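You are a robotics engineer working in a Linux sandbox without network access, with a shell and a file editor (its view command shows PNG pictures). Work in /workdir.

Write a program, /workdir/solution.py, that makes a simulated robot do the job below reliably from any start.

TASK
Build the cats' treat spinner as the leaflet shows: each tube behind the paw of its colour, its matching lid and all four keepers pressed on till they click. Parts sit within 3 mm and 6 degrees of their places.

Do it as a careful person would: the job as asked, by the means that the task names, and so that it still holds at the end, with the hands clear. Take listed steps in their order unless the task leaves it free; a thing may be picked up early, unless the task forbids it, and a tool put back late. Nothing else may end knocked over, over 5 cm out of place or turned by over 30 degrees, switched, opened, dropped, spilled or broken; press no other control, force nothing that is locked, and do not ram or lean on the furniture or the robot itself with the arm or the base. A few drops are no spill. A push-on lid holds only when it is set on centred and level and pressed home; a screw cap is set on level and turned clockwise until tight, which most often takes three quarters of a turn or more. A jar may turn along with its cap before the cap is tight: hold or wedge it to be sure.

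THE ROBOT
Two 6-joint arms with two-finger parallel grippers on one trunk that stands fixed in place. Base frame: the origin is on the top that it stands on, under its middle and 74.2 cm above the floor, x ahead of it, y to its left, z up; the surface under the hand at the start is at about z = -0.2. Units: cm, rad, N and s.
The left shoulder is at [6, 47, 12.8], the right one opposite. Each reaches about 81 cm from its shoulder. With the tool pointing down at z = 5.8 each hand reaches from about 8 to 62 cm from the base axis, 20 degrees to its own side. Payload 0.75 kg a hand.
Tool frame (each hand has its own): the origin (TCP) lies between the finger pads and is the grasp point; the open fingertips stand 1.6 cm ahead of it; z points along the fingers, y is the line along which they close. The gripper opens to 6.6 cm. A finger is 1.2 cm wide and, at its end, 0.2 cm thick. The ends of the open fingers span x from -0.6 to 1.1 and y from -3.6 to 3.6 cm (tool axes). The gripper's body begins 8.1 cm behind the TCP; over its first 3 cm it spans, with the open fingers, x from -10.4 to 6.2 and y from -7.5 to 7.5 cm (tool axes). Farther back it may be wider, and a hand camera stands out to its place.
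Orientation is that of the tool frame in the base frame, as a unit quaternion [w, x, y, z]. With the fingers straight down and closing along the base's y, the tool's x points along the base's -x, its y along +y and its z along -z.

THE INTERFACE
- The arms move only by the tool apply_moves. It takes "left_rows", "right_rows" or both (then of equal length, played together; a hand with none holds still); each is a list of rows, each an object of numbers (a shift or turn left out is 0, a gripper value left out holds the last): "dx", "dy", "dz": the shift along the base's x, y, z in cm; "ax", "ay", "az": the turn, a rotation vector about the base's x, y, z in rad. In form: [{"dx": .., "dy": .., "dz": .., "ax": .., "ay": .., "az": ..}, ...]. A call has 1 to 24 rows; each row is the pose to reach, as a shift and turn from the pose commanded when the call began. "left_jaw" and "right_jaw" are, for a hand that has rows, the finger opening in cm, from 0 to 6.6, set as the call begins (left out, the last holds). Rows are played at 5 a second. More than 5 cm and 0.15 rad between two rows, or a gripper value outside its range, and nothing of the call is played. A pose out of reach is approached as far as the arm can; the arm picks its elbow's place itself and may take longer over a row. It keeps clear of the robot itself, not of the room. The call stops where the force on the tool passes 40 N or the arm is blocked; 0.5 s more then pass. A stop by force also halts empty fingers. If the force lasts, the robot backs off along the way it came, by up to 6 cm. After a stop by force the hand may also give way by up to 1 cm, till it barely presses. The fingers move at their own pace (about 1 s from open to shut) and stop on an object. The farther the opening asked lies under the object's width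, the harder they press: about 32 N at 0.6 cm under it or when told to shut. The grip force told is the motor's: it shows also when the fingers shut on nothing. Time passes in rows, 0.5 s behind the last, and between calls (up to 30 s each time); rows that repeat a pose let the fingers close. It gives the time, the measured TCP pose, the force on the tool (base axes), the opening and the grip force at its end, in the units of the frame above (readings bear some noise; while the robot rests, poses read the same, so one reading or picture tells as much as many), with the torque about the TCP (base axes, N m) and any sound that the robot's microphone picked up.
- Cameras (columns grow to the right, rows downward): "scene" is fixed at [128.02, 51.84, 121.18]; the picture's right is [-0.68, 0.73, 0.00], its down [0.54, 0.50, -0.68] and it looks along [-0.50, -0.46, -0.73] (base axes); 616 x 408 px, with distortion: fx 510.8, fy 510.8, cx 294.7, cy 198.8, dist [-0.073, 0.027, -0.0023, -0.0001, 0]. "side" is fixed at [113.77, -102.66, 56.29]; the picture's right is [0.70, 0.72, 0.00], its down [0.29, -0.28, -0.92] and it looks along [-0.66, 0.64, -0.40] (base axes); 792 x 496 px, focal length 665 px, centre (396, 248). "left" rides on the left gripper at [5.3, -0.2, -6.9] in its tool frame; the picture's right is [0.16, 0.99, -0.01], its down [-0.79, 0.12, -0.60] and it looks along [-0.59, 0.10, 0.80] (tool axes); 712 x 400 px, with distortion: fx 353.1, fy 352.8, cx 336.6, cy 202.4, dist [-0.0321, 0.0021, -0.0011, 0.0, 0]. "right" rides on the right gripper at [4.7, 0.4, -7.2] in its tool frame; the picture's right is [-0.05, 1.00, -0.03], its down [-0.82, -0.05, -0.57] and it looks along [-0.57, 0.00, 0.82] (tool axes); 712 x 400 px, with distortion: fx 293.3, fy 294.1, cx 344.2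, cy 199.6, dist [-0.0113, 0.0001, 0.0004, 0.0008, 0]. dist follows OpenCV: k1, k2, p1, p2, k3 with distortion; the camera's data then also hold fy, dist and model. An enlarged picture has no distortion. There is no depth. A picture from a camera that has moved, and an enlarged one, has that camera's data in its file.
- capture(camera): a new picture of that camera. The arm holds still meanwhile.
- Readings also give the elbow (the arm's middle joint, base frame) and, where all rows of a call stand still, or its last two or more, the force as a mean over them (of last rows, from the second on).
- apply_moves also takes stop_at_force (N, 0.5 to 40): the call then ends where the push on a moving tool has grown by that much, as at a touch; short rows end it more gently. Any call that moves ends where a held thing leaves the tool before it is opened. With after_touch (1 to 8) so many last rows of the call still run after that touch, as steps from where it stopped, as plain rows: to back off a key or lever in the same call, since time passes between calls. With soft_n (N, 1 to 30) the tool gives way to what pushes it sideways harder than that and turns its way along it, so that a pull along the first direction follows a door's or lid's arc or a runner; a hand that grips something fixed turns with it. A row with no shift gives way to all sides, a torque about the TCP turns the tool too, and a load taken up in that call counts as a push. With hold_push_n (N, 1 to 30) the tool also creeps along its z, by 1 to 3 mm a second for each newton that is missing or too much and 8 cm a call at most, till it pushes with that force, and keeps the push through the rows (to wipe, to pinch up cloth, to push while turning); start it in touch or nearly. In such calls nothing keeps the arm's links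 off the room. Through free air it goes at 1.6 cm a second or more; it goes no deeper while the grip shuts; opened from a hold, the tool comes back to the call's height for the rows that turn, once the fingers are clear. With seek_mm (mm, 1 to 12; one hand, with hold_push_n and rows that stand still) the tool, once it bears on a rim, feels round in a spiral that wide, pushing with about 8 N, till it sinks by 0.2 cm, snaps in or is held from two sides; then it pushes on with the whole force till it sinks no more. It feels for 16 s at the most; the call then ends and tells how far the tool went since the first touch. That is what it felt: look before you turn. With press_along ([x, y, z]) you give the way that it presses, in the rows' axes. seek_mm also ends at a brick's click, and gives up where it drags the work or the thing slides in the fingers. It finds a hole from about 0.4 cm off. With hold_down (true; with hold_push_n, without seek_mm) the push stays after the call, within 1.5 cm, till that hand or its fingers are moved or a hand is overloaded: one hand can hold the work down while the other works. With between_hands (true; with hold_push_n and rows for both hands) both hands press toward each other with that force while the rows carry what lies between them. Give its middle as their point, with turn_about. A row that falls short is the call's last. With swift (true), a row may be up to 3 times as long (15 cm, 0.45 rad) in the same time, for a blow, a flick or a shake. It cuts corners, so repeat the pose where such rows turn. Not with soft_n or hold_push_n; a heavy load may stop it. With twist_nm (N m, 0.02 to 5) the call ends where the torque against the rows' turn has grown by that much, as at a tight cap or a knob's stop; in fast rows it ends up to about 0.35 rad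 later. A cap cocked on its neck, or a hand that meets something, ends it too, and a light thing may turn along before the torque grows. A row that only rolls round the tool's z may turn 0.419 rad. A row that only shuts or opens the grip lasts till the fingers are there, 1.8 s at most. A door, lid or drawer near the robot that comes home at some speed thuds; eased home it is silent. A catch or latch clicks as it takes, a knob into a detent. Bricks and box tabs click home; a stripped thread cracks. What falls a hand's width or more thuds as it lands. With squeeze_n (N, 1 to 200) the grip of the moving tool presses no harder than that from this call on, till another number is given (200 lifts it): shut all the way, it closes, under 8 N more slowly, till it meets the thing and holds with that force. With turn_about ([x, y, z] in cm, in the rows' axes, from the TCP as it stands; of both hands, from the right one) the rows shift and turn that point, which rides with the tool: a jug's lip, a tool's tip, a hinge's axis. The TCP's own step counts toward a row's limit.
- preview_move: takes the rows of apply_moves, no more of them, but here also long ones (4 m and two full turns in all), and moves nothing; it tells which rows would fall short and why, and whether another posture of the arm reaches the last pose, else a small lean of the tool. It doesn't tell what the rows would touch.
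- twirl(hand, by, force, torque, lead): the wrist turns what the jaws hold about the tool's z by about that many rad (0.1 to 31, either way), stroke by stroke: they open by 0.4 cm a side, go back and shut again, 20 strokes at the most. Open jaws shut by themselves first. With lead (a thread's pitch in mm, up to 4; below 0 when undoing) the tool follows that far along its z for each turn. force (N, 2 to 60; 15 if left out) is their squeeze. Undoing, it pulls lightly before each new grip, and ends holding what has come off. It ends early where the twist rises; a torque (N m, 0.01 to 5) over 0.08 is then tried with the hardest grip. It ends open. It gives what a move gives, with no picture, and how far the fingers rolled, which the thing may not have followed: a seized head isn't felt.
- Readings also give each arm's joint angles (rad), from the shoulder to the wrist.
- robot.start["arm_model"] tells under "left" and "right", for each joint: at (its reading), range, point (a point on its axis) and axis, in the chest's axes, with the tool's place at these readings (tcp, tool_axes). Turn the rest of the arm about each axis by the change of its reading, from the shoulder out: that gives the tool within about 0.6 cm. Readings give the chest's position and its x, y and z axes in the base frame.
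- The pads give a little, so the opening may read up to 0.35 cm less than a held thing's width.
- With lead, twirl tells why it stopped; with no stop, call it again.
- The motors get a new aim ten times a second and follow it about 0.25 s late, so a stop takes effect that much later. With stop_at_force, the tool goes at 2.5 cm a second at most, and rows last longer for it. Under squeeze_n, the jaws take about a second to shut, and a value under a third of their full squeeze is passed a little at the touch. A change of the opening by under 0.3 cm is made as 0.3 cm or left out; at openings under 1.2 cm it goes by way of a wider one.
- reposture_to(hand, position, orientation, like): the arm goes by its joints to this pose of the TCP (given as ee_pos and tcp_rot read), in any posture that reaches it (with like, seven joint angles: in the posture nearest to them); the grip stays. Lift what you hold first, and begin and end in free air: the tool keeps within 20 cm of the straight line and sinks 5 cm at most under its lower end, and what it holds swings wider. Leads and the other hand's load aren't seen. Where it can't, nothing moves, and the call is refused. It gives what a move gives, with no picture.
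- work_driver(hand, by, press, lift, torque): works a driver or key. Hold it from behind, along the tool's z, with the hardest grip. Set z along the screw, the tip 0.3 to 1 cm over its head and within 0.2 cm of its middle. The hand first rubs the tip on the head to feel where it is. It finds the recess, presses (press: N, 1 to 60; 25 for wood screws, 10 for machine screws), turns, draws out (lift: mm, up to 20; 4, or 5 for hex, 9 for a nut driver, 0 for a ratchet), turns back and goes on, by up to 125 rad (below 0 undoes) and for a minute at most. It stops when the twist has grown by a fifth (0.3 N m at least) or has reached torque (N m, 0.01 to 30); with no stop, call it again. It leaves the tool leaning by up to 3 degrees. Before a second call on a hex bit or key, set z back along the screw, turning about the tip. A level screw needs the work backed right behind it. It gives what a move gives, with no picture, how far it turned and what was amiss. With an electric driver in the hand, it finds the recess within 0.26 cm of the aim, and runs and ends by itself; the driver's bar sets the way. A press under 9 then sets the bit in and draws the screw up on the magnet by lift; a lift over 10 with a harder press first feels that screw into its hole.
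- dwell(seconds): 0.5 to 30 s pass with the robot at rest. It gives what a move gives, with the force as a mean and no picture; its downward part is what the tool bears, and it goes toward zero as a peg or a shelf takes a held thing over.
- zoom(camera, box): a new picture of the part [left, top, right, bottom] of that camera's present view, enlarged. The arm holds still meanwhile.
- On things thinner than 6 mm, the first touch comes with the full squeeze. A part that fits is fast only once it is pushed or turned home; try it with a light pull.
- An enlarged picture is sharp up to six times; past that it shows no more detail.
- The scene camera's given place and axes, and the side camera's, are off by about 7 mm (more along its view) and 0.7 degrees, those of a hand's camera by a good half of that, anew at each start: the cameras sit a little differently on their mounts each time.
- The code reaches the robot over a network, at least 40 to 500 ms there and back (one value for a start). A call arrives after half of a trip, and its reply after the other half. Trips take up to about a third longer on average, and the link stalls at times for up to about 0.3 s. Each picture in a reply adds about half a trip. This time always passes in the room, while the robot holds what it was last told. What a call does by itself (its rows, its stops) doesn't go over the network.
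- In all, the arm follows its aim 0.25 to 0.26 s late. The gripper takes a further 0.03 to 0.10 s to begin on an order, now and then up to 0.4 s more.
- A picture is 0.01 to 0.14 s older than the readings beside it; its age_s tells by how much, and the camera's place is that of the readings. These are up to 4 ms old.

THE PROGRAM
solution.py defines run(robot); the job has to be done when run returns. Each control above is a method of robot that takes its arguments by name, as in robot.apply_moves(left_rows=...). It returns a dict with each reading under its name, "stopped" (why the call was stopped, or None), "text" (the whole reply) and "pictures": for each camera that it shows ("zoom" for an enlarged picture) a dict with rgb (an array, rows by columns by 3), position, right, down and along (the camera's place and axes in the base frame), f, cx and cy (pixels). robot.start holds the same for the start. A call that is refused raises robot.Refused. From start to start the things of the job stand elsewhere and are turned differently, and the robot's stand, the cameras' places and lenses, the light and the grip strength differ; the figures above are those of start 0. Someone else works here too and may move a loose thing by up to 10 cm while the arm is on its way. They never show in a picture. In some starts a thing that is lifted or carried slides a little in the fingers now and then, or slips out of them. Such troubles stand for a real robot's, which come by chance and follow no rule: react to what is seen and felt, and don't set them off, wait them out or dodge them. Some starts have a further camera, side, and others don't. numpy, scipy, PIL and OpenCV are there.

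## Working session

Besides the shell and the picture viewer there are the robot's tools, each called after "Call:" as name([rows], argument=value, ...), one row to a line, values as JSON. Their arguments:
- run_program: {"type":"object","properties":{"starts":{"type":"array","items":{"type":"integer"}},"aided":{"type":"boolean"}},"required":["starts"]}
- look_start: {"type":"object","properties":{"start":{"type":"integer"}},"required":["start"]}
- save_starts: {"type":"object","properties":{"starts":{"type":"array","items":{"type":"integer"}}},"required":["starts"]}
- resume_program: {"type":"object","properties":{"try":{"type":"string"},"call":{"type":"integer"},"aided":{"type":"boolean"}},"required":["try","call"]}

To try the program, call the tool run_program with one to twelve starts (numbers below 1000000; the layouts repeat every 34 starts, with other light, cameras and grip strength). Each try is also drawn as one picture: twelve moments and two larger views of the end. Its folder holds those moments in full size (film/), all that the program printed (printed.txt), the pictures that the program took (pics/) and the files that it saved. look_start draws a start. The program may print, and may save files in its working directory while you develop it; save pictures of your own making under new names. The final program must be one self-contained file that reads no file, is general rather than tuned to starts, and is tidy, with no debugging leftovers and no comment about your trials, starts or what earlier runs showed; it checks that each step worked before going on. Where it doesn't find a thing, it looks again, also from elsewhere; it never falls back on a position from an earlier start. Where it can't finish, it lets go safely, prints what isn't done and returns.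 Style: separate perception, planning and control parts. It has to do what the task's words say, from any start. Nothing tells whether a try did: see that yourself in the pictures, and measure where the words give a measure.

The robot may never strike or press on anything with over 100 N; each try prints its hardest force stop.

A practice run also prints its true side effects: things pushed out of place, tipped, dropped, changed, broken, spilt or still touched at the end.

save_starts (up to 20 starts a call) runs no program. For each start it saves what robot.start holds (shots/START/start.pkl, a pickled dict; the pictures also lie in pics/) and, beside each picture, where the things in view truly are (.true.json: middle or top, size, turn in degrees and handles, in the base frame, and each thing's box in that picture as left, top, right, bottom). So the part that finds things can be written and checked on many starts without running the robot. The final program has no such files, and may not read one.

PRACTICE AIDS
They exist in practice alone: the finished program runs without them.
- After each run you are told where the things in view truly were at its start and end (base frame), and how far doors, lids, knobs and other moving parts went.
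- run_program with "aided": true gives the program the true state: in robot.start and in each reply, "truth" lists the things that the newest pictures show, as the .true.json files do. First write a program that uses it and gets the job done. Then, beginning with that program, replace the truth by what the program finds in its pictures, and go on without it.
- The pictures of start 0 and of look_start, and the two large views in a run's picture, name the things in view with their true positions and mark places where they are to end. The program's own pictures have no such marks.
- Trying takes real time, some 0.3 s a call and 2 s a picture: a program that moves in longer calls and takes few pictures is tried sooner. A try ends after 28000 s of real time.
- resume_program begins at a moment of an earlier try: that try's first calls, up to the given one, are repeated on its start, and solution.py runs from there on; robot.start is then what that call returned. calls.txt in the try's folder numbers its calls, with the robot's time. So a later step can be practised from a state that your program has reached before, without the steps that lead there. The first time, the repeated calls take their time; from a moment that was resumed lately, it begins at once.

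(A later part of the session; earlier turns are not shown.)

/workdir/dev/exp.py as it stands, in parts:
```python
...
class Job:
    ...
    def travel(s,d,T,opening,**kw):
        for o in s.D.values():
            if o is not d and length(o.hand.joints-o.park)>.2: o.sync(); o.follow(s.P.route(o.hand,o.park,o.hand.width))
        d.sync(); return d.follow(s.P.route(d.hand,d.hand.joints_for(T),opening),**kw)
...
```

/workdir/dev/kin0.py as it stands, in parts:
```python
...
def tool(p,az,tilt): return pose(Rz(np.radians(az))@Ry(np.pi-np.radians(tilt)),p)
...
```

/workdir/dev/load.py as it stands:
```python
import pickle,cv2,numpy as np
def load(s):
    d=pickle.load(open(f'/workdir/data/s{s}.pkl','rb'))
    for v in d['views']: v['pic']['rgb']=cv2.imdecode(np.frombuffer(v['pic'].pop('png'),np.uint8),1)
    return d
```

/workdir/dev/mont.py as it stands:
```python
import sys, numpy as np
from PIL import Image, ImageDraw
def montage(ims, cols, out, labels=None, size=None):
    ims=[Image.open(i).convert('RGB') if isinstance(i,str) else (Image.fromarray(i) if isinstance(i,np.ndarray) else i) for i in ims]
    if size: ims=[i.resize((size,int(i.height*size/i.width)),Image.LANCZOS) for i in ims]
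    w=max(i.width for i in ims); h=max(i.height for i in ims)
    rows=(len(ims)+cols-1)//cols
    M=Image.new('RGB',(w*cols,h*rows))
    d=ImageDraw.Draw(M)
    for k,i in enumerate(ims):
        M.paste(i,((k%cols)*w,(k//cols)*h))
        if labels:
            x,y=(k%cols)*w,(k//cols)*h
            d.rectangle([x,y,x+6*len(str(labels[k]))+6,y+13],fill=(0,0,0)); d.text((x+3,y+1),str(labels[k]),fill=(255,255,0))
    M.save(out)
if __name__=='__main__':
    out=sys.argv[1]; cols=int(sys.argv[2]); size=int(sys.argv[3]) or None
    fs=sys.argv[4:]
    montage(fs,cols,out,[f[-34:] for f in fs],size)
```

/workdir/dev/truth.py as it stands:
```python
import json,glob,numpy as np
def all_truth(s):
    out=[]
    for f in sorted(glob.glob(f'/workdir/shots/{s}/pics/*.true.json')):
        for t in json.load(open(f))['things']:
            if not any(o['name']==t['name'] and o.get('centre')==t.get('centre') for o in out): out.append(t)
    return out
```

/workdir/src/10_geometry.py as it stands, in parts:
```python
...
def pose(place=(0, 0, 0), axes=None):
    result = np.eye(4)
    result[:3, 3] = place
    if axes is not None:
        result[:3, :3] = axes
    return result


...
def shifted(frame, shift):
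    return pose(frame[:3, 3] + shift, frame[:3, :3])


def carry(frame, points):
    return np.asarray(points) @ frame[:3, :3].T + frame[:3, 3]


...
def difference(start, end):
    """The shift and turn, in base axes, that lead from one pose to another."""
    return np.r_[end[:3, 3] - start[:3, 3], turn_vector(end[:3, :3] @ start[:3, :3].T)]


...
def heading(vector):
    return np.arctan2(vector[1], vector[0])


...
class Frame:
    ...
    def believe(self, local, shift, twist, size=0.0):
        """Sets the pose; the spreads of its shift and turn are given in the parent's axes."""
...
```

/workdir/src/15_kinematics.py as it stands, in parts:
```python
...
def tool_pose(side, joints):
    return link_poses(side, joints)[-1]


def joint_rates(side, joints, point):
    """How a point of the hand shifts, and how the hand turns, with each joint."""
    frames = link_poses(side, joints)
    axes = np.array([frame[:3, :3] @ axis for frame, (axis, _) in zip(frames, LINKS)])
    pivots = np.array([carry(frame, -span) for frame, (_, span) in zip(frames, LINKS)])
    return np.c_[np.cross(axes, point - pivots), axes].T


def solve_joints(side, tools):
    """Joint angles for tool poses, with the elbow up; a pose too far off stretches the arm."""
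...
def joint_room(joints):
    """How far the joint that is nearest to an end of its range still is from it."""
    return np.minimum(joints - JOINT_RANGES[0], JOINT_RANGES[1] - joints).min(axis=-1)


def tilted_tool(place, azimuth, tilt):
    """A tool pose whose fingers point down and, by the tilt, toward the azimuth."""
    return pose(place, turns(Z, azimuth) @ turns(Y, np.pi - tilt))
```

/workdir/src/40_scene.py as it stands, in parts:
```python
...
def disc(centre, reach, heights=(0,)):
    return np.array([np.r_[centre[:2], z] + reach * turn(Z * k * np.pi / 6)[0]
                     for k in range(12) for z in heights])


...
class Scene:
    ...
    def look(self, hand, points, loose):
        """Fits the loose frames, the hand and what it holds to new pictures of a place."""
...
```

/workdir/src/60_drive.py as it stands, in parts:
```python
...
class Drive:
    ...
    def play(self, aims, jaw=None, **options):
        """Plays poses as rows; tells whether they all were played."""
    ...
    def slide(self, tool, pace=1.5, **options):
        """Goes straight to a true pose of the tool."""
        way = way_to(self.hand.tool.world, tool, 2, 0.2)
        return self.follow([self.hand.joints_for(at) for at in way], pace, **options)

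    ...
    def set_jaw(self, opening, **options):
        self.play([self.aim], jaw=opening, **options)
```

```bash
cd /workdir && cat dev/exp.py dev/DEV.py dev/lib.py solution.py; ls runs/015_start2022 runs/015_start2022/film runs/015_start2022/look
```

```text
from lib import *
G=source('60'); globals().update(G)
class Job:
    def __init__(s,robot):
        sys.stdout=open('log.txt','w',1)
        s.S=S=Scene(robot); s.P=Planner(S); s.D={k:Drive(robot,S,k) for k in SHOULDERS}
        for k,d in s.D.items():
            sg=1 if k=='left' else -1; h=d.hand; d.park=solve_joints(k,tilted_tool([30,55*sg,33],10*DEG*sg,10*DEG))
            d.slide(shifted(h.reading,(33-h.reading[2,3])*Z),3); d.follow([d.park]); d.sync()
            for w in(4,2,6.6): d.set_jaw(w); h.fit_camera()
        S.survey(); DEV.note('size',S.board.size)
    def seat(s,x,z): return s.S.board.world@pose(s.S.board.size*np.array([x*PITCH,0,z]))
    def travel(s,d,T,opening,**kw):
        for o in s.D.values():
            if o is not d and length(o.hand.joints-o.park)>.2: o.sync(); o.follow(s.P.route(o.hand,o.park,o.hand.width))
        d.sync(); return d.follow(s.P.route(d.hand,d.hand.joints_for(T),opening),**kw)
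    def pick(s,part,T):
        S=s.S; d=s.D[T.side]; h=d.hand
        DEV.note('PICK',part.kind,T.side,'tilt',np.arccos(-T.grasp[2,2])/DEG,'w',T.width,T.grasp[:3,3],T.cost)
        s.travel(d,part.world@T.grasp@pose(-STAND_OFF*Z),6.6,jaw=6.6)
        part.believe(part.local,(.3,.3,.05),(.02,.02,.06)); S.look(h,disc(part.centre,9,(0,14)),[part])
        op=s.P.opening(part,part.world@T.grasp,T.width); d.set_jaw(op)
        d.slide(part.world@T.grasp@pose(-3*Z)); d.settle(part.world@T.grasp@pose(-3*Z),tolerance=.15)
        part.believe(part.local,.05,.02); S.look(h,disc(part.centre,9,(0,14)),[part])
        d.slide(part.world@T.grasp,1); d.settle(part.world@T.grasp,tries=4)
        before=inverse(h.tool.world)@part.world
        d.set_jaw(0); DEV.note('  width',h.width,T.width,'open',op,'squeeze',h.squeeze)
        h.grip.believe(pose(PAD),(.25,.1,.25),(.04,.1,.04)); part.parent=h.grip; part.believe(pose(-PAD)@inverse(T.grasp),0,0); h.held=part
        d.slide(shifted(h.tool.world,LIFTS[part.kind]*Z),1)
        return d
    def hover(s,d,goal,gap,point,loose=()):
        S=s.S; h=d.hand; part=h.held
        tool=lambda g: shifted(goal(),g*Z)@inverse(part.world)@h.tool.world
        if gap>1.2+s.depth: s.travel(d,tool(gap),h.width)
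        d.slide(tool(gap),1); d.settle(tool(gap),carry(inverse(h.tool.world)@part.world,point),.08)
        return s.see(d,goal,loose)
    def see(s,d,goal,loose=()):
        S=s.S; h=d.hand; part=h.held
        S.board.believe(S.board.local,(.15,.15,.02),(0,0,.015)); h.grip.believe(h.grip.local,(.2,.05,.2),(.03,.08,.03))
        c=goal()[:3,3]; S.look(h,disc(c,7,(0,16)),[S.board,*loose])
        e=to_twist(inverse(goal())@part.world); DEV.note('  part-seat',e[:3],e[3:]/DEG,'grip',to_twist(pose(-PAD)@h.grip.local)*[1,1,1,57,57,57],'board moved',S.board.offset()[[0,1,5]]*[1,1,57],DEV.true(S,part))
        return e
    def release(s,d,parent):
        S=s.S; h=d.hand; part=h.held
        d.set_jaw(s.P.opening(part,h.tool.world,h.width+.15)); part.attach(parent,part.world,.2,.03); h.held=None
        d.slide(h.tool.world@pose(-STAND_OFF*Z),1)
        S.board.believe(S.board.local,(.15,.15,.02),(0,0,.015)); S.look(h,disc(part.centre,7,(0,16)),[S.board,part])
        e=to_twist(inverse(S.board.world)@part.world); DEV.note('  RELEASED',e[:3]/part.size,e[3:]/DEG,DEV.true(S,part))
import numpy as np, cv2, sys, os, time
G=None; moves=[]; quiet=False; count=0; verbose=False; truth=None; T0=time.time(); simt=0
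N={'spinner board':'board','slotted upright':'upright','treat tube':'tube','black keeper':'keeper','tube lid':'lid'}
def note(*a):
    if not quiet: print(*[round(float(x),2) if isinstance(x,(float,np.floating)) else x for x in a])
def extra(r):
    return ' | '.join(l for l in r['text'].split('\n') if not l.startswith(('t:','left_','right_','chest','left joints allow','right joints allow')))
def called(drive,control,args):
    global truth,simt
    r=drive.reply; truth=r.get('truth',truth); simt=r['t']; e=extra(r)
    moves.append((drive.side,control,drive.aim.copy(),args,drive.hand.joints.copy(),drive.hand.force,r['stopped'],drive.aim_is_sure,r['t']))
    if e or verbose: note('   >',r['t'],control,{k:(len(v) if 'rows' in k else v) for k,v in args.items() if k not in('position','orientation','like')},drive.hand.reading[:3,3],'F',drive.hand.force,'w',drive.hand.width,e)
def true(scene,body):
    """true centre of a body in the true board's axes, and the believed one"""
    if not truth: return ''
    tb=[t for t in truth if t['name']=='spinner board']; c=[t for t in truth if N.get(t['name'])==body.kind]
    if not tb or not c: return ''
    tb=tb[0]; off=scene.board.centre-tb['centre']; t=min(c,key=lambda t:np.linalg.norm(body.centre-off-t['centre']))
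    return f"err {body.centre-off-t['centre']} yaw {G['wrap'](G['heading'](body.world[:,0])*57.3-t['yaw'],180):.0f} true tilt {t['tilt']} vs {G['lean'](body.world)*57.3:.0f} foot {(t['foot_top_z'][0]-tb['foot_top_z'][0])/tb['size'][0]*27:.2f}"
def looked(scene,hand,views,loose,shares,weights):
    global count
    from lib import overlay,montage
    count+=1; bodies=scene.landmarks+([hand.held] if hand.held else [])
    focus=[b for b in loose if hasattr(b,'shape')]+([hand.held] if hand.held else [])
    note(f'  look {count} t={simt:.0f} own {shares@weights/max(weights.sum(),1e-6):.2f}/{weights.sum():.0f} tool',hand.tool.offset()[:6]*[1,1,1,57,57,57],*[f"{b.kind} {np.array([G['support']([v],b,scene.screens)[0] for v in views])}" for b in focus])
    os.makedirs('look',exist_ok=True)
    montage([overlay(G,v,bodies,scene.screens) for v in views],3,f'look/{count:03d}.jpg')
import glob,sys,pickle,time
sys.path.insert(0,'/workdir/dev')
from mont import montage
from load import load
import numpy as np, cv2
cv2.setNumThreads(1)
np.set_printoptions(precision=2,suppress=True,linewidth=200)
def source(upto='99',skip=()):
    import DEV
    g={'__name__':'lib','DEV':DEV}; DEV.G=g
    for f in sorted(glob.glob('/workdir/src/*.py')):
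        n=f.split('/')[-1][:2]
        if n<=upto and n not in skip: exec(compile(open(f).read(),f,'exec'),g)
    del g['__name__']
    return g
def overlay(G,view,bodies,screens,k=1):
    im=cv2.resize(np.clip(view.rgb,0,255).astype(np.uint8),None,fx=k,fy=k,interpolation=cv2.INTER_CUBIC)
    for t in G['trace_all']([view],bodies,screens):
        s=t.scan(6).support()
        for p,a,l,q in zip(t.pixels,t.along,t.span,s):
            p=(p+.5)*k-.5;d=a*min(l,14)*k*.3
            cv2.line(im,tuple(((p-d)*16).astype(int)),tuple(((p+d)*16).astype(int)),(0,255,0) if q>.35 else (255,0,255),1,cv2.LINE_AA,4)
    return im
import sys; sys.path.insert(0,'/workdir/dev')
from exp import *
def run(robot):
    J=Job(robot); S=J.S; s=S.board.size
    for n,x in enumerate(sorted(np.arange(4)-1.5,key=lambda x:-length(J.seat(x,0)[:3,3]-SHOULDERS['right']))):
        part=min([p for p in S.of_kind('upright') if p.parent is S.table],key=lambda p:length(p.place-S.board.place))
        T=J.P.next_transfer(part,J.seat(x,SOCKET_FLOOR)); rel=inverse(S.board.world)@T.goal; goal=lambda:S.board.world@rel
        d=J.pick(part,T); h=d.hand; D=J.depth=1.8*s
        tool=lambda g: shifted(goal(),g*Z)@inverse(part.world)@h.tool.world
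        err=lambda: to_twist(inverse(goal())@part.world)*[1,1,1,57,57,57]
        J.hover(d,goal,D+1.5,0*Z); print('q',h.joints)
        for i in range(6):
            DEV.quiet=True
            d.slide(tool(D+.5),1); d.settle(tool(D+.5),carry(inverse(h.tool.world),part.place),.12); J.see(d,goal)
            d.settle(tool(D+.4),carry(inverse(h.tool.world),part.place),.08); e0=err()
            d.slide(tool(D-.7),.25,free=False); e1=err(); e2=J.see(d,goal)
            print('peck',e0,'->',e1[:3],'seen',e2[:3],'IN' if e2[2]<D-.25 else 'blocked',h.force,S.board.offset()[:2])
            DEV.quiet=False
            if e2[2]>D-.25 and i>2:
                d.play([d.aim]*3,hold_push_n=10,seek_mm=4,press_along=[0,0,-1]); d.aim=h.reading; d.aim_is_sure=False; break
        else: d.slide(tool(-.8),.4,free=False)
        J.see(d,goal)
        J.release(d,S.board)
    d.set_jaw(0); spot=carry(S.board.world,s*np.array([x*7,0,0]))*(1,1,0); u=unit(SHOULDERS['right']*(1,1,0)-spot); spot=spot+u*11+S.table.place
    T=tilted_tool(spot+Z*S.floor(spot),heading(-u),25*DEG)@pose(-1.6*Z); J.travel(d,shifted(T,2*Z),0); d.slide(shifted(T,-.2*Z),.5,free=False)
    q0=h.joints.copy(); print('q',q0,spot)
    for F in(0,5,10,15,20,25,30,15,0):
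        Jq=joint_rates('right',q0,carry(h.reading,1.6*Z)); c=q0+d.lag(q0)+Jq[2]*-F/d.STIFFNESS
        d.play([tool_pose('right',c)]*4); tau=joint_rates('right',h.joints,h.reading[:3,3]).T@np.r_[h.force/100,d.reply['right_wrist_torque']]
        print(F,'lag',(c-h.joints)*1e3,'tau',tau,'F',h.force,'moved',difference(tool_pose('right',q0),h.reading)*[1,1,1,57,57,57])
        if F in(0,30): h.tool.cov[:6,:6]+=np.diag([.3]*3+[.02]*3)**2; h.learn=lambda:0; S.look(h,disc(spot,9,(0,9)),[])
runs/015_start2022:
calls.txt
film
film.png
log.txt
look
pics
printed.txt
solution.py

runs/015_start2022/film:
00_0s.png
01_26s.png
02_51s.png
03_72s.png
04_95s.png
05_122s.png
06_168s.png
07_208s.png
08_259s.png
09_323s.png
10_400s.png
11_471s.png

runs/015_start2022/look:
001.jpg
002.jpg
003.jpg
004.jpg
005.jpg
006.jpg
007.jpg
008.jpg
009.jpg
010.jpg
011.jpg
012.jpg
013.jpg
014.jpg
015.jpg
016.jpg
017.jpg
018.jpg
019.jpg
020.jpg
021.jpg
022.jpg
023.jpg
024.jpg
025.jpg
026.jpg
027.jpg
028.jpg
029.jpg
030.jpg
031.jpg
032.jpg
033.jpg
034.jpg
035.jpg
036.jpg
037.jpg
038.jpg
039.jpg
040.jpg
041.jpg
042.jpg
043.jpg
044.jpg
045.jpg
046.jpg
047.jpg
```

View /workdir/runs/015_start2022/film.png

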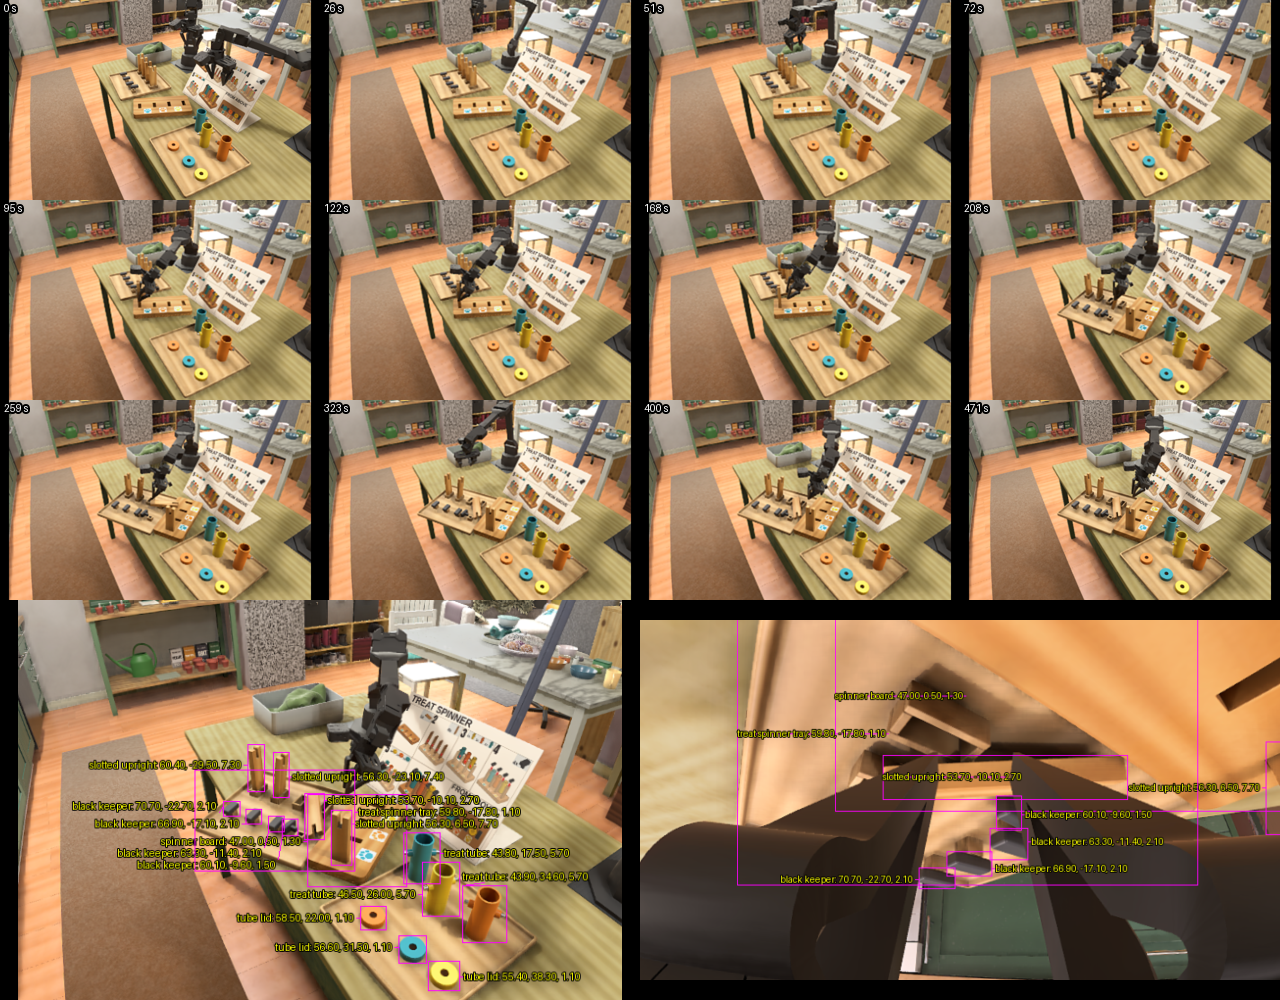

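```bash
cd /workdir && R=runs/015_start2022; grep -v ^adopt $R/log.txt | cut -c1-260 | sed -n 1,70p; python3 dev/mont.py view/a.png 1 1800 $R/look/016.jpg $R/look/017.jpg $R/look/018.jpg
```

```text
   > 2.8 apply_moves {'left_rows': 10} [33.48  8.32 31.36] F [ 1.8 -2.3 -1.3] w 6.6 left hand out of reach, approached as far as the arm can: row 10 (row 10: joint 5 at its end (1 is at the shoulder); short by 1.4 cm and 0.0 rad)
size 1.07
PICK upright right tilt 33.0 w 3.84 [ 0.63 -0.    5.24] 0.61
  look 1 t=54 own 0.78/165 tool [ 0.71 -0.89  0.84  0.92  3.29  0.46] upright [0.92 0.83 0.91]
  settle 1 [ 0.05 -0.11  0.11  0.51 -0.14 -0.25]
  look 2 t=60 own 0.76/167 tool [-0.07 -0.11  0.   -0.06  0.04  0.26] upright [0.91 0.84 0.9 ]
  settle 1 [ 0.01 -0.08  0.08  0.28  0.13 -0.16]
  width 3.72 3.84 open 6.04 squeeze 25.4
  settle 3 [-0.    0.06  0.08  0.01 -0.01  0.06]
  look 3 t=77 own 0.69/86 tool [ 0.16 -0.28 -0.2  -0.07 -0.17 -0.4 ] board [0.91 0.9  0.77] upright [0.77 0.84 0.92]
  part-seat [0.29 0.36 3.47] [ 0.34 -0.37  0.06] grip [ 0.02  0.02 -0.06  0.27  0.53  0.12] board moved [-0.   -0.01  0.  ] err [0.2  0.03 0.11] yaw 0 true tilt 1 vs 0 foot 3.95
q [ 0.69  0.9   0.7  -0.57  1.32  1.16]
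peck [-0.   -0.05  2.28  0.    0.17  0.32] -> [ 0.05 -0.    1.04] seen [0.03 0.02 1.09] IN [1.6 1.6 1.2] [0.01 0.02]
peck [-0.02  0.05  2.39 -0.29  0.22  0.06] -> [0.04 0.03 1.13] seen [0.04 0.03 1.09] IN [1.8 2.8 2.1] [-0.  0.]
peck [-0.04  0.03  2.44 -0.17  0.03 -0.16] -> [0.03 0.04 1.1 ] seen [0.03 0.03 1.12] IN [-1.2 -1.4  0.4] [-0.01  0.01]
peck [-0.01  0.04  2.25  0.01 -0.09  0.01] -> [0.02 0.03 0.92] seen [0.02 0.03 0.97] IN [3.4 2.5 2. ] [0. 0.]
peck [-0.02 -0.1   2.36  0.45 -0.48 -0.28] -> [-0.02 -0.06  1.82] seen [-0.05 -0.06  1.85] blocked [9.8 9.5 1.9] [ 0. -0.]
   > 158.0 apply_moves {'right_rows': 3, 'hold_push_n': 10, 'seek_mm': 4, 'press_along': [0, 0, -1]} [ 60.42 -15.46   6.15] F [7.9 4.8 8.7] w 3.75 the right tool went since the first touch: [-0.13, 0.2, -0.21]
  look 14 t=158 own 0.73/53 tool [-0.01  0.03 -0.02 -0.03  0.07 -0.14] board [0.9  0.79 0.75] upright [0.71 0.84 0.89]
  part-seat [ 0.05 -0.06  0.1 ] [-0.44 -0.2   0.08] grip [-0.06  0.02 -0.27  0.66  2.96 -1.16] board moved [ 0.17 -0.03  0.37] err [0.14 0.06 0.05] yaw 0 true tilt 0 vs 0 foot 0.85
  look 15 t=165 own 0.72/209 tool [ 0.   -0.02 -0.03 -0.01  0.08 -0.03] board [0.88 0.85 0.66] upright [0.72 0.8  0.85]
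  RELEASED [-10.53  -0.04   0.88] [ 0.05 -0.05  0.12] err [0.17 0.09 0.02] yaw 0 true tilt 0 vs 0 foot 0.85
PICK upright right tilt 24.0 w 3.84 [ 0.47 -0.    5.29] 0.48
  look 16 t=174 own 0.76/179 tool [-0.08  0.01 -0.   -0.14  0.18 -0.05] upright [0.87 0.85 0.84]
  settle 0 [-0.06 -0.04 -0.06  0.1   0.42 -0.  ]
  look 17 t=179 own 0.80/121 tool [-0.04 -0.05  0.02  0.03  0.05  0.02] upright [0.9  0.81 0.86]
  settle 2 [-0.05  0.07 -0.03 -0.22  0.41 -0.01]
  width 3.72 3.84 open 6.04 squeeze 26.5
  settle 1 [-0.03  0.03 -0.03  0.11  0.    0.03]
  look 18 t=194 own 0.03/98 tool [ 0.01 -0.03  0.03 -0.03 -0.01  0.01] board [0.04 0.08 0.04] upright [0.31 0.22 0.24]
  part-seat [-0.1   0.18  3.13] [-0.27  1.57 -0.27] grip [ 0.18 -0.04  0.24 -0.19 -1.51  0.41] board moved [ 0.01 -0.12 -0.06] err [-6.01 -7.62  3.07] yaw -56 true tilt 0 vs 2 foot 0.85
q [ 0.77  0.79  0.85 -0.44  1.38  1.21]
peck [ 0.04 -0.04  2.29  0.1  -0.17  0.1 ] -> [-0.21 -0.06  2.18] seen [-0.11 -0.05  2.15] blocked [4.6 6.4 9.2] [-0.13  0.03]
peck [0.02 0.04 2.25 0.16 0.5  0.04] -> [-0.19  0.23  1.08] seen [-0.21  0.31  0.82] IN [-4.5 -3.2 -1.2] [0.01 0.  ]
peck [-0.11  0.1   2.2   0.76 -0.67 -0.15] -> [-0.4  -0.18  2.  ] seen [-0.33 -0.22  2.04] blocked [ 9.3  8.5 -0.1] [-0.03  0.02]
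peck [-0.01 -0.05  2.44 -0.51 -0.17  0.27] -> [-0.14  0.12  1.17] seen [-0.09  0.24  1.26] IN [-0.5 -0.8  0.6] [-0.01  0.04]
peck [-0.01 -0.04  2.3   0.67 -0.22 -0.11] -> [-0.11 -0.14  1.69] seen [-0.09 -0.15  1.71] blocked [ 8.6  8.8 -0.6] [-0.02 -0.01]
   > 306.0 apply_moves {'right_rows': 3, 'hold_push_n': 10, 'seek_mm': 4, 'press_along': [0, 0, -1]} [ 55.29 -13.04   3.43] F [ 0.3 -1.7 10.6] w 0.0 the right tool went since the first touch: [0.64, -0.39, -0.99]
  look 29 t=306 own 0.07/42 tool [-0.01 -0.02  0.06  0.05 -0.   -0.02] board [0.05 0.06 0.07] upright [0.32 0.12 0.  ]
  part-seat [-1.87 -0.38 -3.07] [-2.05  3.79 -1.98] grip [ 0.22 -0.08  0.26  5.24 -3.27 -2.16] board moved [0.06 0.13 0.06] err [-0.36  7.61  0.95] yaw -20 true tilt 78 vs 4 foot 0.47
  look 30 t=312 own 0.06/86 tool [ 0.01 -0.12  0.01  0.08  0.03  0.01] board [0.05 0.08 0.03] upright [0.2  0.16 0.15]
  RELEASED [-5.07 -0.5  -2.12] [-0.28  7.34 -1.84] err [-2.52  8.56  1.67] yaw -3 true tilt 95 vs 7 foot 0.56
PICK upright right tilt 24.0 w 3.84 [-0.47  0.    5.29] 0.48
  look 31 t=320 own 0.03/127 tool [-0.   -0.   -0.01 -0.02 -0.01  0.01] upright [0.   0.05 0.01]
  settle 1 [ 0.06 -0.01  0.05  0.32 -0.27 -0.13]
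  look 32 t=326 own 0.05/106 tool [-0.02  0.03 -0.02  0.   -0.   -0.  ] upright [0.   0.12 0.09]
  settle 1 [ 0.03  0.06  0.02 -0.15  0.01 -0.04]
  width 0.0 3.84 open 6.04 squeeze 20.4
  settle 1 [-0.06 -0.02 -0.1   0.12  0.26  0.12]
  look 33 t=341 own 0.02/88 tool [ 0.12 -0.02 -0.01 -0.01  0.02 -0.01] board [0.03 0.07 0.02] upright [0.21 0.14 0.04]
  part-seat [-0.44  0.19  3.44] [ 1.48 -0.59  0.42] grip [ 0.28 -0.   -0.08 -1.53 -0.32  0.17] board moved [-0.12  0.06 -0.06] err [-13.24  -4.38   3.38] yaw -55 true tilt 0 vs 2 foot 0.85
q [ 0.9   0.68  1.06 -0.47  1.34  1.37]
peck [ 0.02  0.02  2.34 -1.82 -0.32 -0.5 ] -> [ 0.08 -0.06  1.29] seen [0.23 0.03 1.78] blocked [ 7.9  9.2 -0.6] [0.11 0.02]
peck [0.01 0.   2.32 1.83 0.2  0.51] -> [ 0.22 -0.15  1.07] seen [ 0.04 -0.04  0.99] IN [-6.3 -7.6 -1.3] [-0.04  0.01]
peck [ 0.02 -0.02  2.4   0.55  0.51  0.06] -> [ 0.12 -0.01  1.15] seen [ 0.11 -0.07  1.08] IN [1.6 0.2 2.3] [ 0.04 -0.01]
peck [-0.02  0.03  2.16  0.13  0.34  0.33] -> [0.05 0.13 1.18] seen [-0.14 -0.23  1.23] IN [1.2 0.9 2.3] [ 0.01 -0.04]
peck [-0.03 -0.06  2.19  0.93 -1.66  0.3 ] -> [0.09 0.1  1.34] seen [0.02 0.37 1.39] IN [-6.5 -7.6 -0.8] [0.04 0.17]
peck [ 0.01 -0.11  2.38 -0.54  1.93 -0.18] -> [0.06 0.01 1.24] seen [-0.3  -0.1   1.26] IN [ 7.7  8.4 -0.6] [-0.04 -0.01]
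  look 46 t=463 own 0.05/55 tool [ 0.04 -0.02  0.01  0.01  0.   -0.02] board [0.03 0.09 0.05] upright [0.21 0.26 0.  ]
  part-seat [-0.07 -0.11 -0.88] [-0.46  0.01  0.58] grip [ 0.11  0.05 -0.54  1.89  2.46  4.07] board moved [-0.03  0.06 -0.52] err [-12.74  -4.34  -0.93] yaw -59 true tilt 0 vs 0 foot 0.85
  look 47 t=469 own 0.06/155 tool [ 0.1   0.05  0.13  0.05  0.08 -0.06] board [0.03 0.07 0.03] upright [0.07 0.24 0.16]
  RELEASED [ 3.61  0.17 -0.04] [   0.52    1.69 -178.59] err [-12.74  -4.37  -0.96] yaw -58 true tilt 0 vs 1 foot 0.85
PICK upright right tilt 12.0 w 3.84 [-0.24  0.    7.  ] 0.54
```

View /workdir/view/a.png

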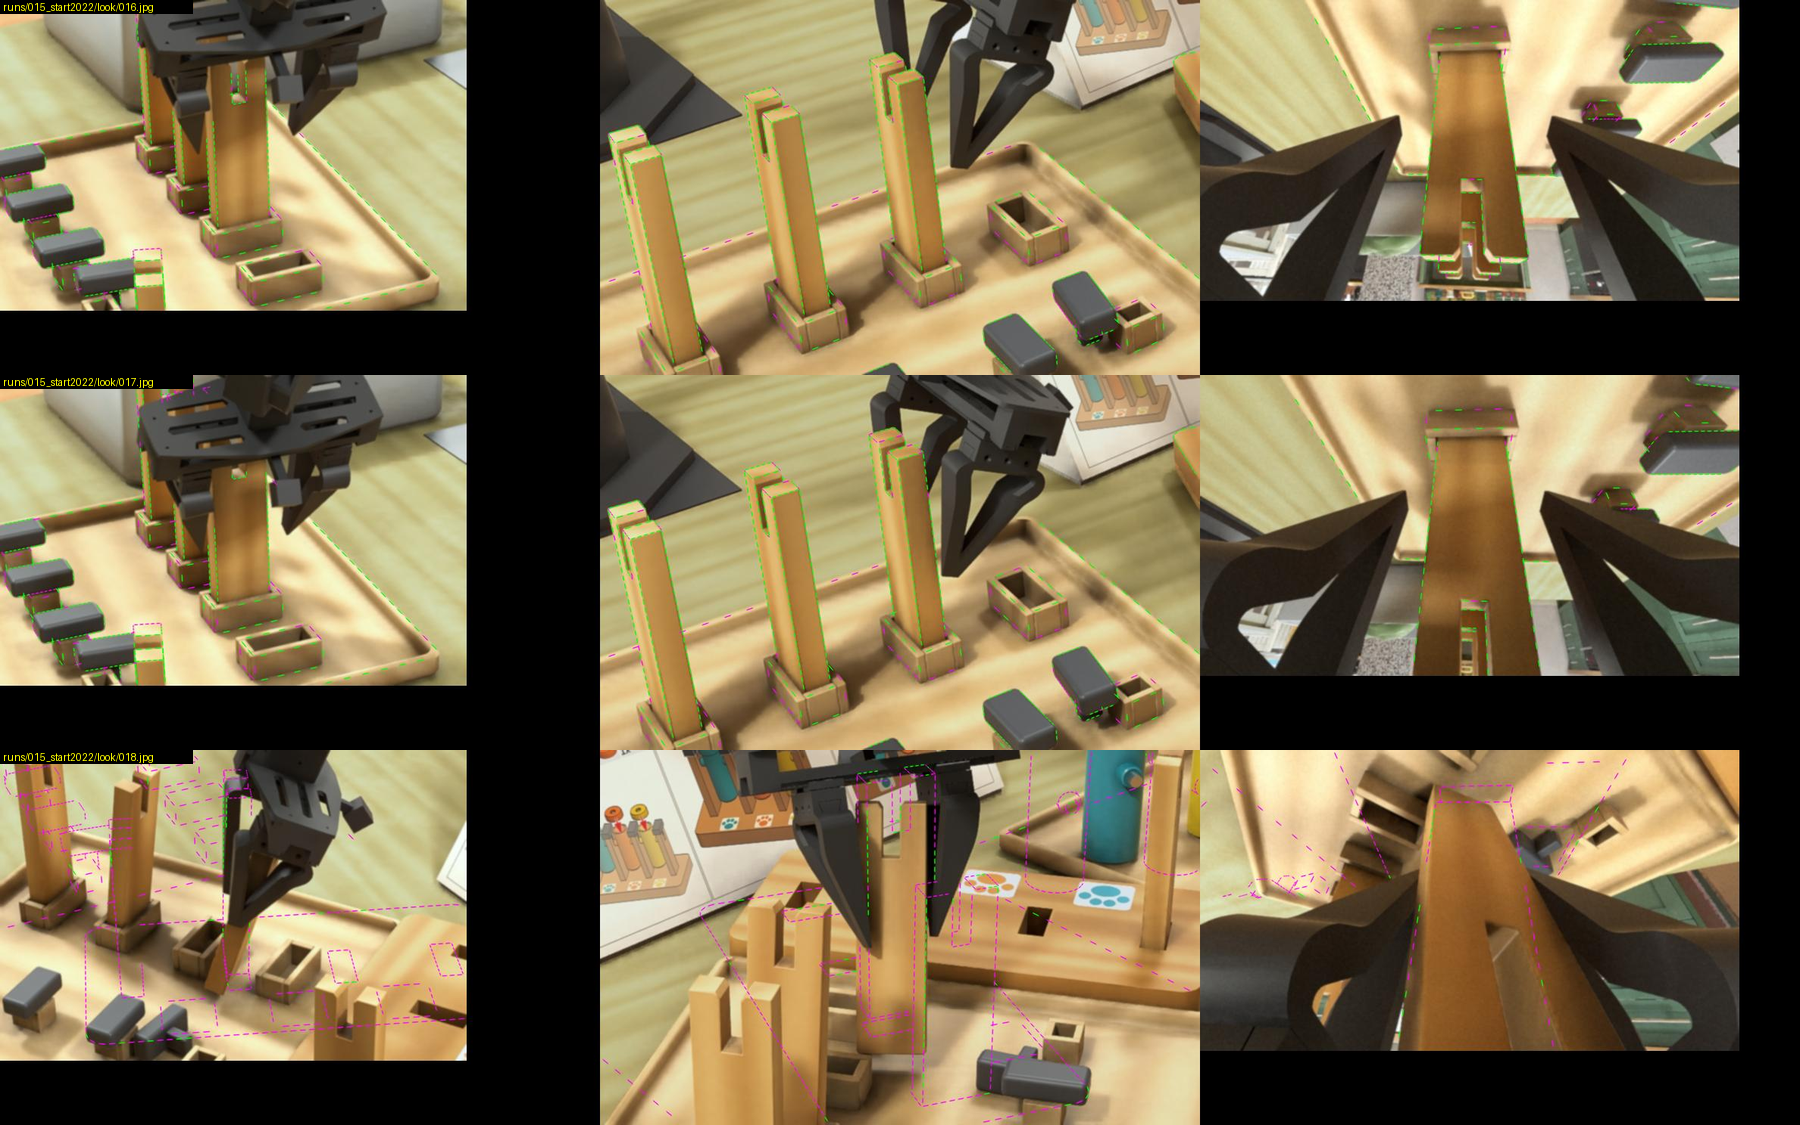

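```bash
cd /workdir && head -20 runs/015_start2022/calls.txt | cut -c1-200; cat dev/t_plan.py dev/fake.py; cat > solution.py <<'EOF'
import sys; sys.path.insert(0,'/workdir/dev')
from exp import *
def run(robot):
    J=Job(robot); S=J.S; s=S.board.size; data=[]
    for side,x,tilt,az in(('right',-7,40,0),('right',7,25,35),('left',0,45,15)):
        d=J.D[side]; h=d.hand
        spot=carry(S.board.world,s*np.array([x,0,BOARD_TOP])); u=spot-SHOULDERS[side]
        T=tilted_tool(spot,heading(u)+az*DEG,tilt*DEG)@pose(-1.6*Z)
        print(side,spot,solve_joints(side,T))
        if joint_room(solve_joints(side,T))<.1: continue
        J.travel(d,shifted(T,8*Z),6.6); S.board.believe(S.board.local,(.15,.15,.02),(0,0,.015)); S.look(h,disc(spot,9,(0,9)),[S.board]); d.set_jaw(0)
        d.slide(shifted(T,1*Z),1); d.slide(shifted(T,-.2*Z),.5,free=False)
        q0=h.joints.copy(); print('q',q0)
        for F in(0,4,8,12,16,20,24,12,0):
            Jq=joint_rates(side,q0,carry(h.reading,1.6*Z)); c=q0+d.lag(q0)+Jq[2]*-F/d.STIFFNESS
            d.play([tool_pose(side,c)]*6); tau=joint_rates(side,h.joints,h.reading[:3,3]).T@np.r_[h.force/100,d.reply[side+'_wrist_torque']]
            print(F,'lag',(c-h.joints)*1e3,'tau',tau,'F',h.force,'moved',difference(tool_pose(side,q0)@pose(1.6*Z),h.reading@pose(1.6*Z))*[1,1,1,57,57,57])
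            data.append((side,c,h.joints.copy(),tau))
            if F==24 or len(data)%9==1:
                h.tool.cov[:6,:6]+=np.diag([.3]*3+[.02]*3)**2; h.learn=lambda:0; S.look(h,disc(spot,9,(0,9)),[]); del h.learn
        d.slide(shifted(T,8*Z),1)
    pickle.dump(data,open('press.pkl','wb'))
EOF
```

```text
1 2.8 s apply_moves
2 6.6 s apply_moves
3 7.7 s reposture_to
4 9.2 s apply_moves
5 9.5 s zoom
6 11.0 s apply_moves
7 11.3 s zoom
8 13.2 s apply_moves
9 13.6 s zoom
10 15.6 s apply_moves
11 18.9 s apply_moves
12 20.1 s reposture_to
13 21.6 s apply_moves
14 21.9 s zoom
15 23.4 s apply_moves
16 23.7 s zoom
17 25.6 s apply_moves
18 25.9 s zoom
19 26.5 s zoom
20 28.4 s zoom
from lib import *; from fake import Fake
G=source('50'); globals().update(G)
N={'spinner board':'board','slotted upright':'upright','treat tube':'tube','black keeper':'keeper','tube lid':'lid'}
def world(n):
    R=Fake(n,True); DEV.quiet=True; S=Scene(R); import os
    tb=[t for t in R.truth if t['name']=='spinner board'][0]; s=tb['size'][0]/27
    f=f'../data/w{n}.pkl'
    if not os.path.exists(f):
        views=S.find_board(50*X); a=S.find_tray(True); b=S.find_tray(False); S.find_obstacle("leaflet", leaflet_shape(), S.board.place - 20 * X, 90)
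        off=(tb['centre']-S.board.centre)*(1,1,0)
        pickle.dump([(shifted(t.local,off),t.size) for t in S.things[1:]],open(f,'wb'))
    S.table.local=pose(tb['foot_top_z'][0]*Z)
    S.things=[Body(k,sh,l,S.table,z) for (k,sh),(l,z) in zip([('tray',tray_shape(29,True)),('tray',tray_shape(30,False)),('leaflet',leaflet_shape())],pickle.load(open(f,'rb')))]
    for t in R.truth:
        if t['name'] in N:
            k=N[t['name']]; sh=G[k+'_shape'](*([COLOURS[len(S.of_kind(k))%3]] if k in('tube','lid') else []))
            S.things.append(Body(k,sh,pose((*t['centre'][:2],0 if k=='board' else s*(TRAY_FLOOR+RESTS[k][0][2,3]+.15*(k=='keeper'))),turn(Z*t['yaw']*DEG)),S.table,s))
    S.board=S.of_kind('board')[0]
    return S
def seats(S):
    s=S.board.size; top=SOCKET_FLOOR+13
    for k,xs,z in(('upright',np.arange(4)-1.5,SOCKET_FLOOR),('tube',np.arange(3)-1,top-2.4),('keeper',np.arange(4)-1.5,top),('lid',np.arange(3)-1,top+.05)):
        for p,x in zip(S.of_kind(k),sorted(xs,key=lambda x:-length(carry(S.board.world,x*X)-SHOULDERS['right']))): yield p,S.board.world@pose(s*np.array([x*7,0,z]))
if __name__=='__main__':
  for n in map(int,sys.argv[1:]):
    S=world(n); P=Planner(S); out=[]; t0=time.time()
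    for p,seat in seats(S):
        txt=p.kind[0]
        for _ in range(3):
            T=P.next_transfer(p,seat)
            if T is None: txt+='!!'+('T' if np.isinf(P.grasp_costs(p,p.world,P.obstacles(p)).min()) else '')+('P' if np.isinf(P.grasp_costs(p,seat,P.obstacles(p)).min()) else ''); break
            txt+=f'{T.side[0].upper()}{np.arccos(-T.grasp[2,2])/DEG:.0f}'; p.local=inverse(S.table.local)@T.goal
            if T.final: txt+=f':{T.cost:.0f}'; break
        p.local=inverse(S.table.local)@seat; out.append(txt)
    print(n,' '.join(out),f'{time.time()-t0:.0f}s',flush=True)
"""offline robot: zooms of the fixed cameras made from stored pictures"""
import pickle,cv2,numpy as np
from load import load
from truth import all_truth
class Fake:
    def __init__(s,n,shots=False,log=None):
        if log: s.start=log[0]; s.zooms=log[1]; s.truth=all_truth(n%34)
        elif shots: s.start=pickle.load(open(f'/workdir/shots/{n}/start.pkl','rb')); s.zooms=[]; s.truth=all_truth(n)
        else:
            d=s.d=load(n); s.start=d['start']; s.zooms=[(v['cam'],v['pic']) for v in d['views'] if v['tag']=='survey']; s.truth=s.start['truth']
            import glob
            for c,p in s.start['pictures'].items():
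                f=glob.glob(f'/workdir/runs/*start{n}/pics/000_{c}.png')+glob.glob(f'/workdir/shots/{n}/pics/000_{c}.png'); p['rgb']=cv2.imread(f[0])[...,::-1].copy() if f else np.full(p['rgb'],128,np.uint8)
    def zoom(s,camera,box):
        p=s.start['pictures'][camera]; h,w=p['rgb'].shape[:2]; k=w/(box[2]-box[0])
        f,cx,cy=p['f']*k,(p['cx']-box[0])*k,(p['cy']-box[1])*k
        x,y=np.meshgrid((np.arange(w)+.5-cx)/f,(np.arange(h)+.5-cy)/f); r=x*x+y*y; D=p.get('dist',[0,0]); g=1+D[0]*r+D[1]*r*r
        im=cv2.remap(p['rgb'],np.float32(x*g*p['f']+p['cx']-.5),np.float32(y*g*p.get('fy',p['f'])+p['cy']-.5),cv2.INTER_CUBIC)
        for c,q in sorted(s.zooms,key=lambda z:z[1]['f']):
            if c==camera: cv2.remap(q['rgb'],np.float32(x*q['f']+q['cx']-.5),np.float32(y*q['f']+q['cy']-.5),cv2.INTER_LINEAR,im,cv2.BORDER_TRANSPARENT)
        return {'pictures':{'zoom':dict(rgb=im,f=f,cx=cx,cy=cy)}}
```

Call:
run_program(starts=[2022])

```text
start 2022: the program ran to its end; ended at 163 s after 103 calls; force stops 0; side effects: none; picture: runs/016_start2022/film.png
truly, at the start (base frame, cm): spinner board middle [50.3, -11.2, 1.3], turned 157.0 degrees; slotted upright middle [42.8, -51.2, 7.3], turned -95.0 degrees; slotted upright middle [43.4, -44.4, 7.3], turned 86.0 degrees; slotted upright middle [44.1, -37.6, 7.3], turned -95.0 degrees; slotted upright middle [44.7, -30.9, 7.3], turned -95.0 degrees; treat tube middle [44.1, 11.3, 5.7], turned 144.0 degrees; treat tube middle [46.4, 28.3, 5.7], turned 112.0 degrees; treat tube middle [47.8, 19.5, 5.7], turned 162.0 degrees; black keeper middle [55.0, -52.3, 2.1], turned 85.0 degrees; black keeper middle [55.6, -45.5, 2.1], turned 85.0 degrees; black keeper middle [56.2, -38.8, 2.1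], turned 85.0 degrees; black keeper middle [55.3, -34.0, 2.0], turned -103.0 degrees; tube lid middle [58.6, 23.6, 1.1], turned -105.0 degrees; tube lid middle [59.3, 14.0, 1.1], turned -81.0 degrees; tube lid middle [58.2, 30.6, 1.1], turned 122.0 degrees; treat spinner leaflet middle [22.3, 1.0, 12.5], turned 93.0 degrees
truly, at the end (base frame, cm): spinner board middle [50.3, -11.2, 1.3], turned 157.0 degrees; slotted upright middle [42.8, -51.2, 7.3], turned -95.0 degrees; slotted upright middle [43.4, -44.4, 7.3], turned 86.0 degrees; slotted upright middle [44.1, -37.6, 7.3], turned -95.0 degrees; slotted upright middle [44.7, -30.9, 7.3], turned -95.0 degrees; treat tube middle [44.1, 11.3, 5.7], turned 144.0 degrees; treat tube middle [46.4, 28.3, 5.7], turned 112.0 degrees; treat tube middle [47.8, 19.5, 5.7], turned 162.0 degrees; black keeper middle [55.0, -52.3, 2.1], turned 85.0 degrees; black keeper middle [55.6, -45.5, 2.1], turned 85.0 degrees; black keeper middle [56.2, -38.8, 2.1], turned 85.0 degrees; black keeper middle [55.3, -34.0, 2.0], turned -103.0 degrees; tube lid middle [58.6, 23.6, 1.1], turned -105.0 degrees; tube lid middle [59.3, 14.0, 1.1], turned -81.0 degrees; tube lid middle [58.2, 30.6, 1.1], turned 122.0 degrees; treat spinner leaflet middle [21.8, 0.1, 12.5], turned 95.0 degrees
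```

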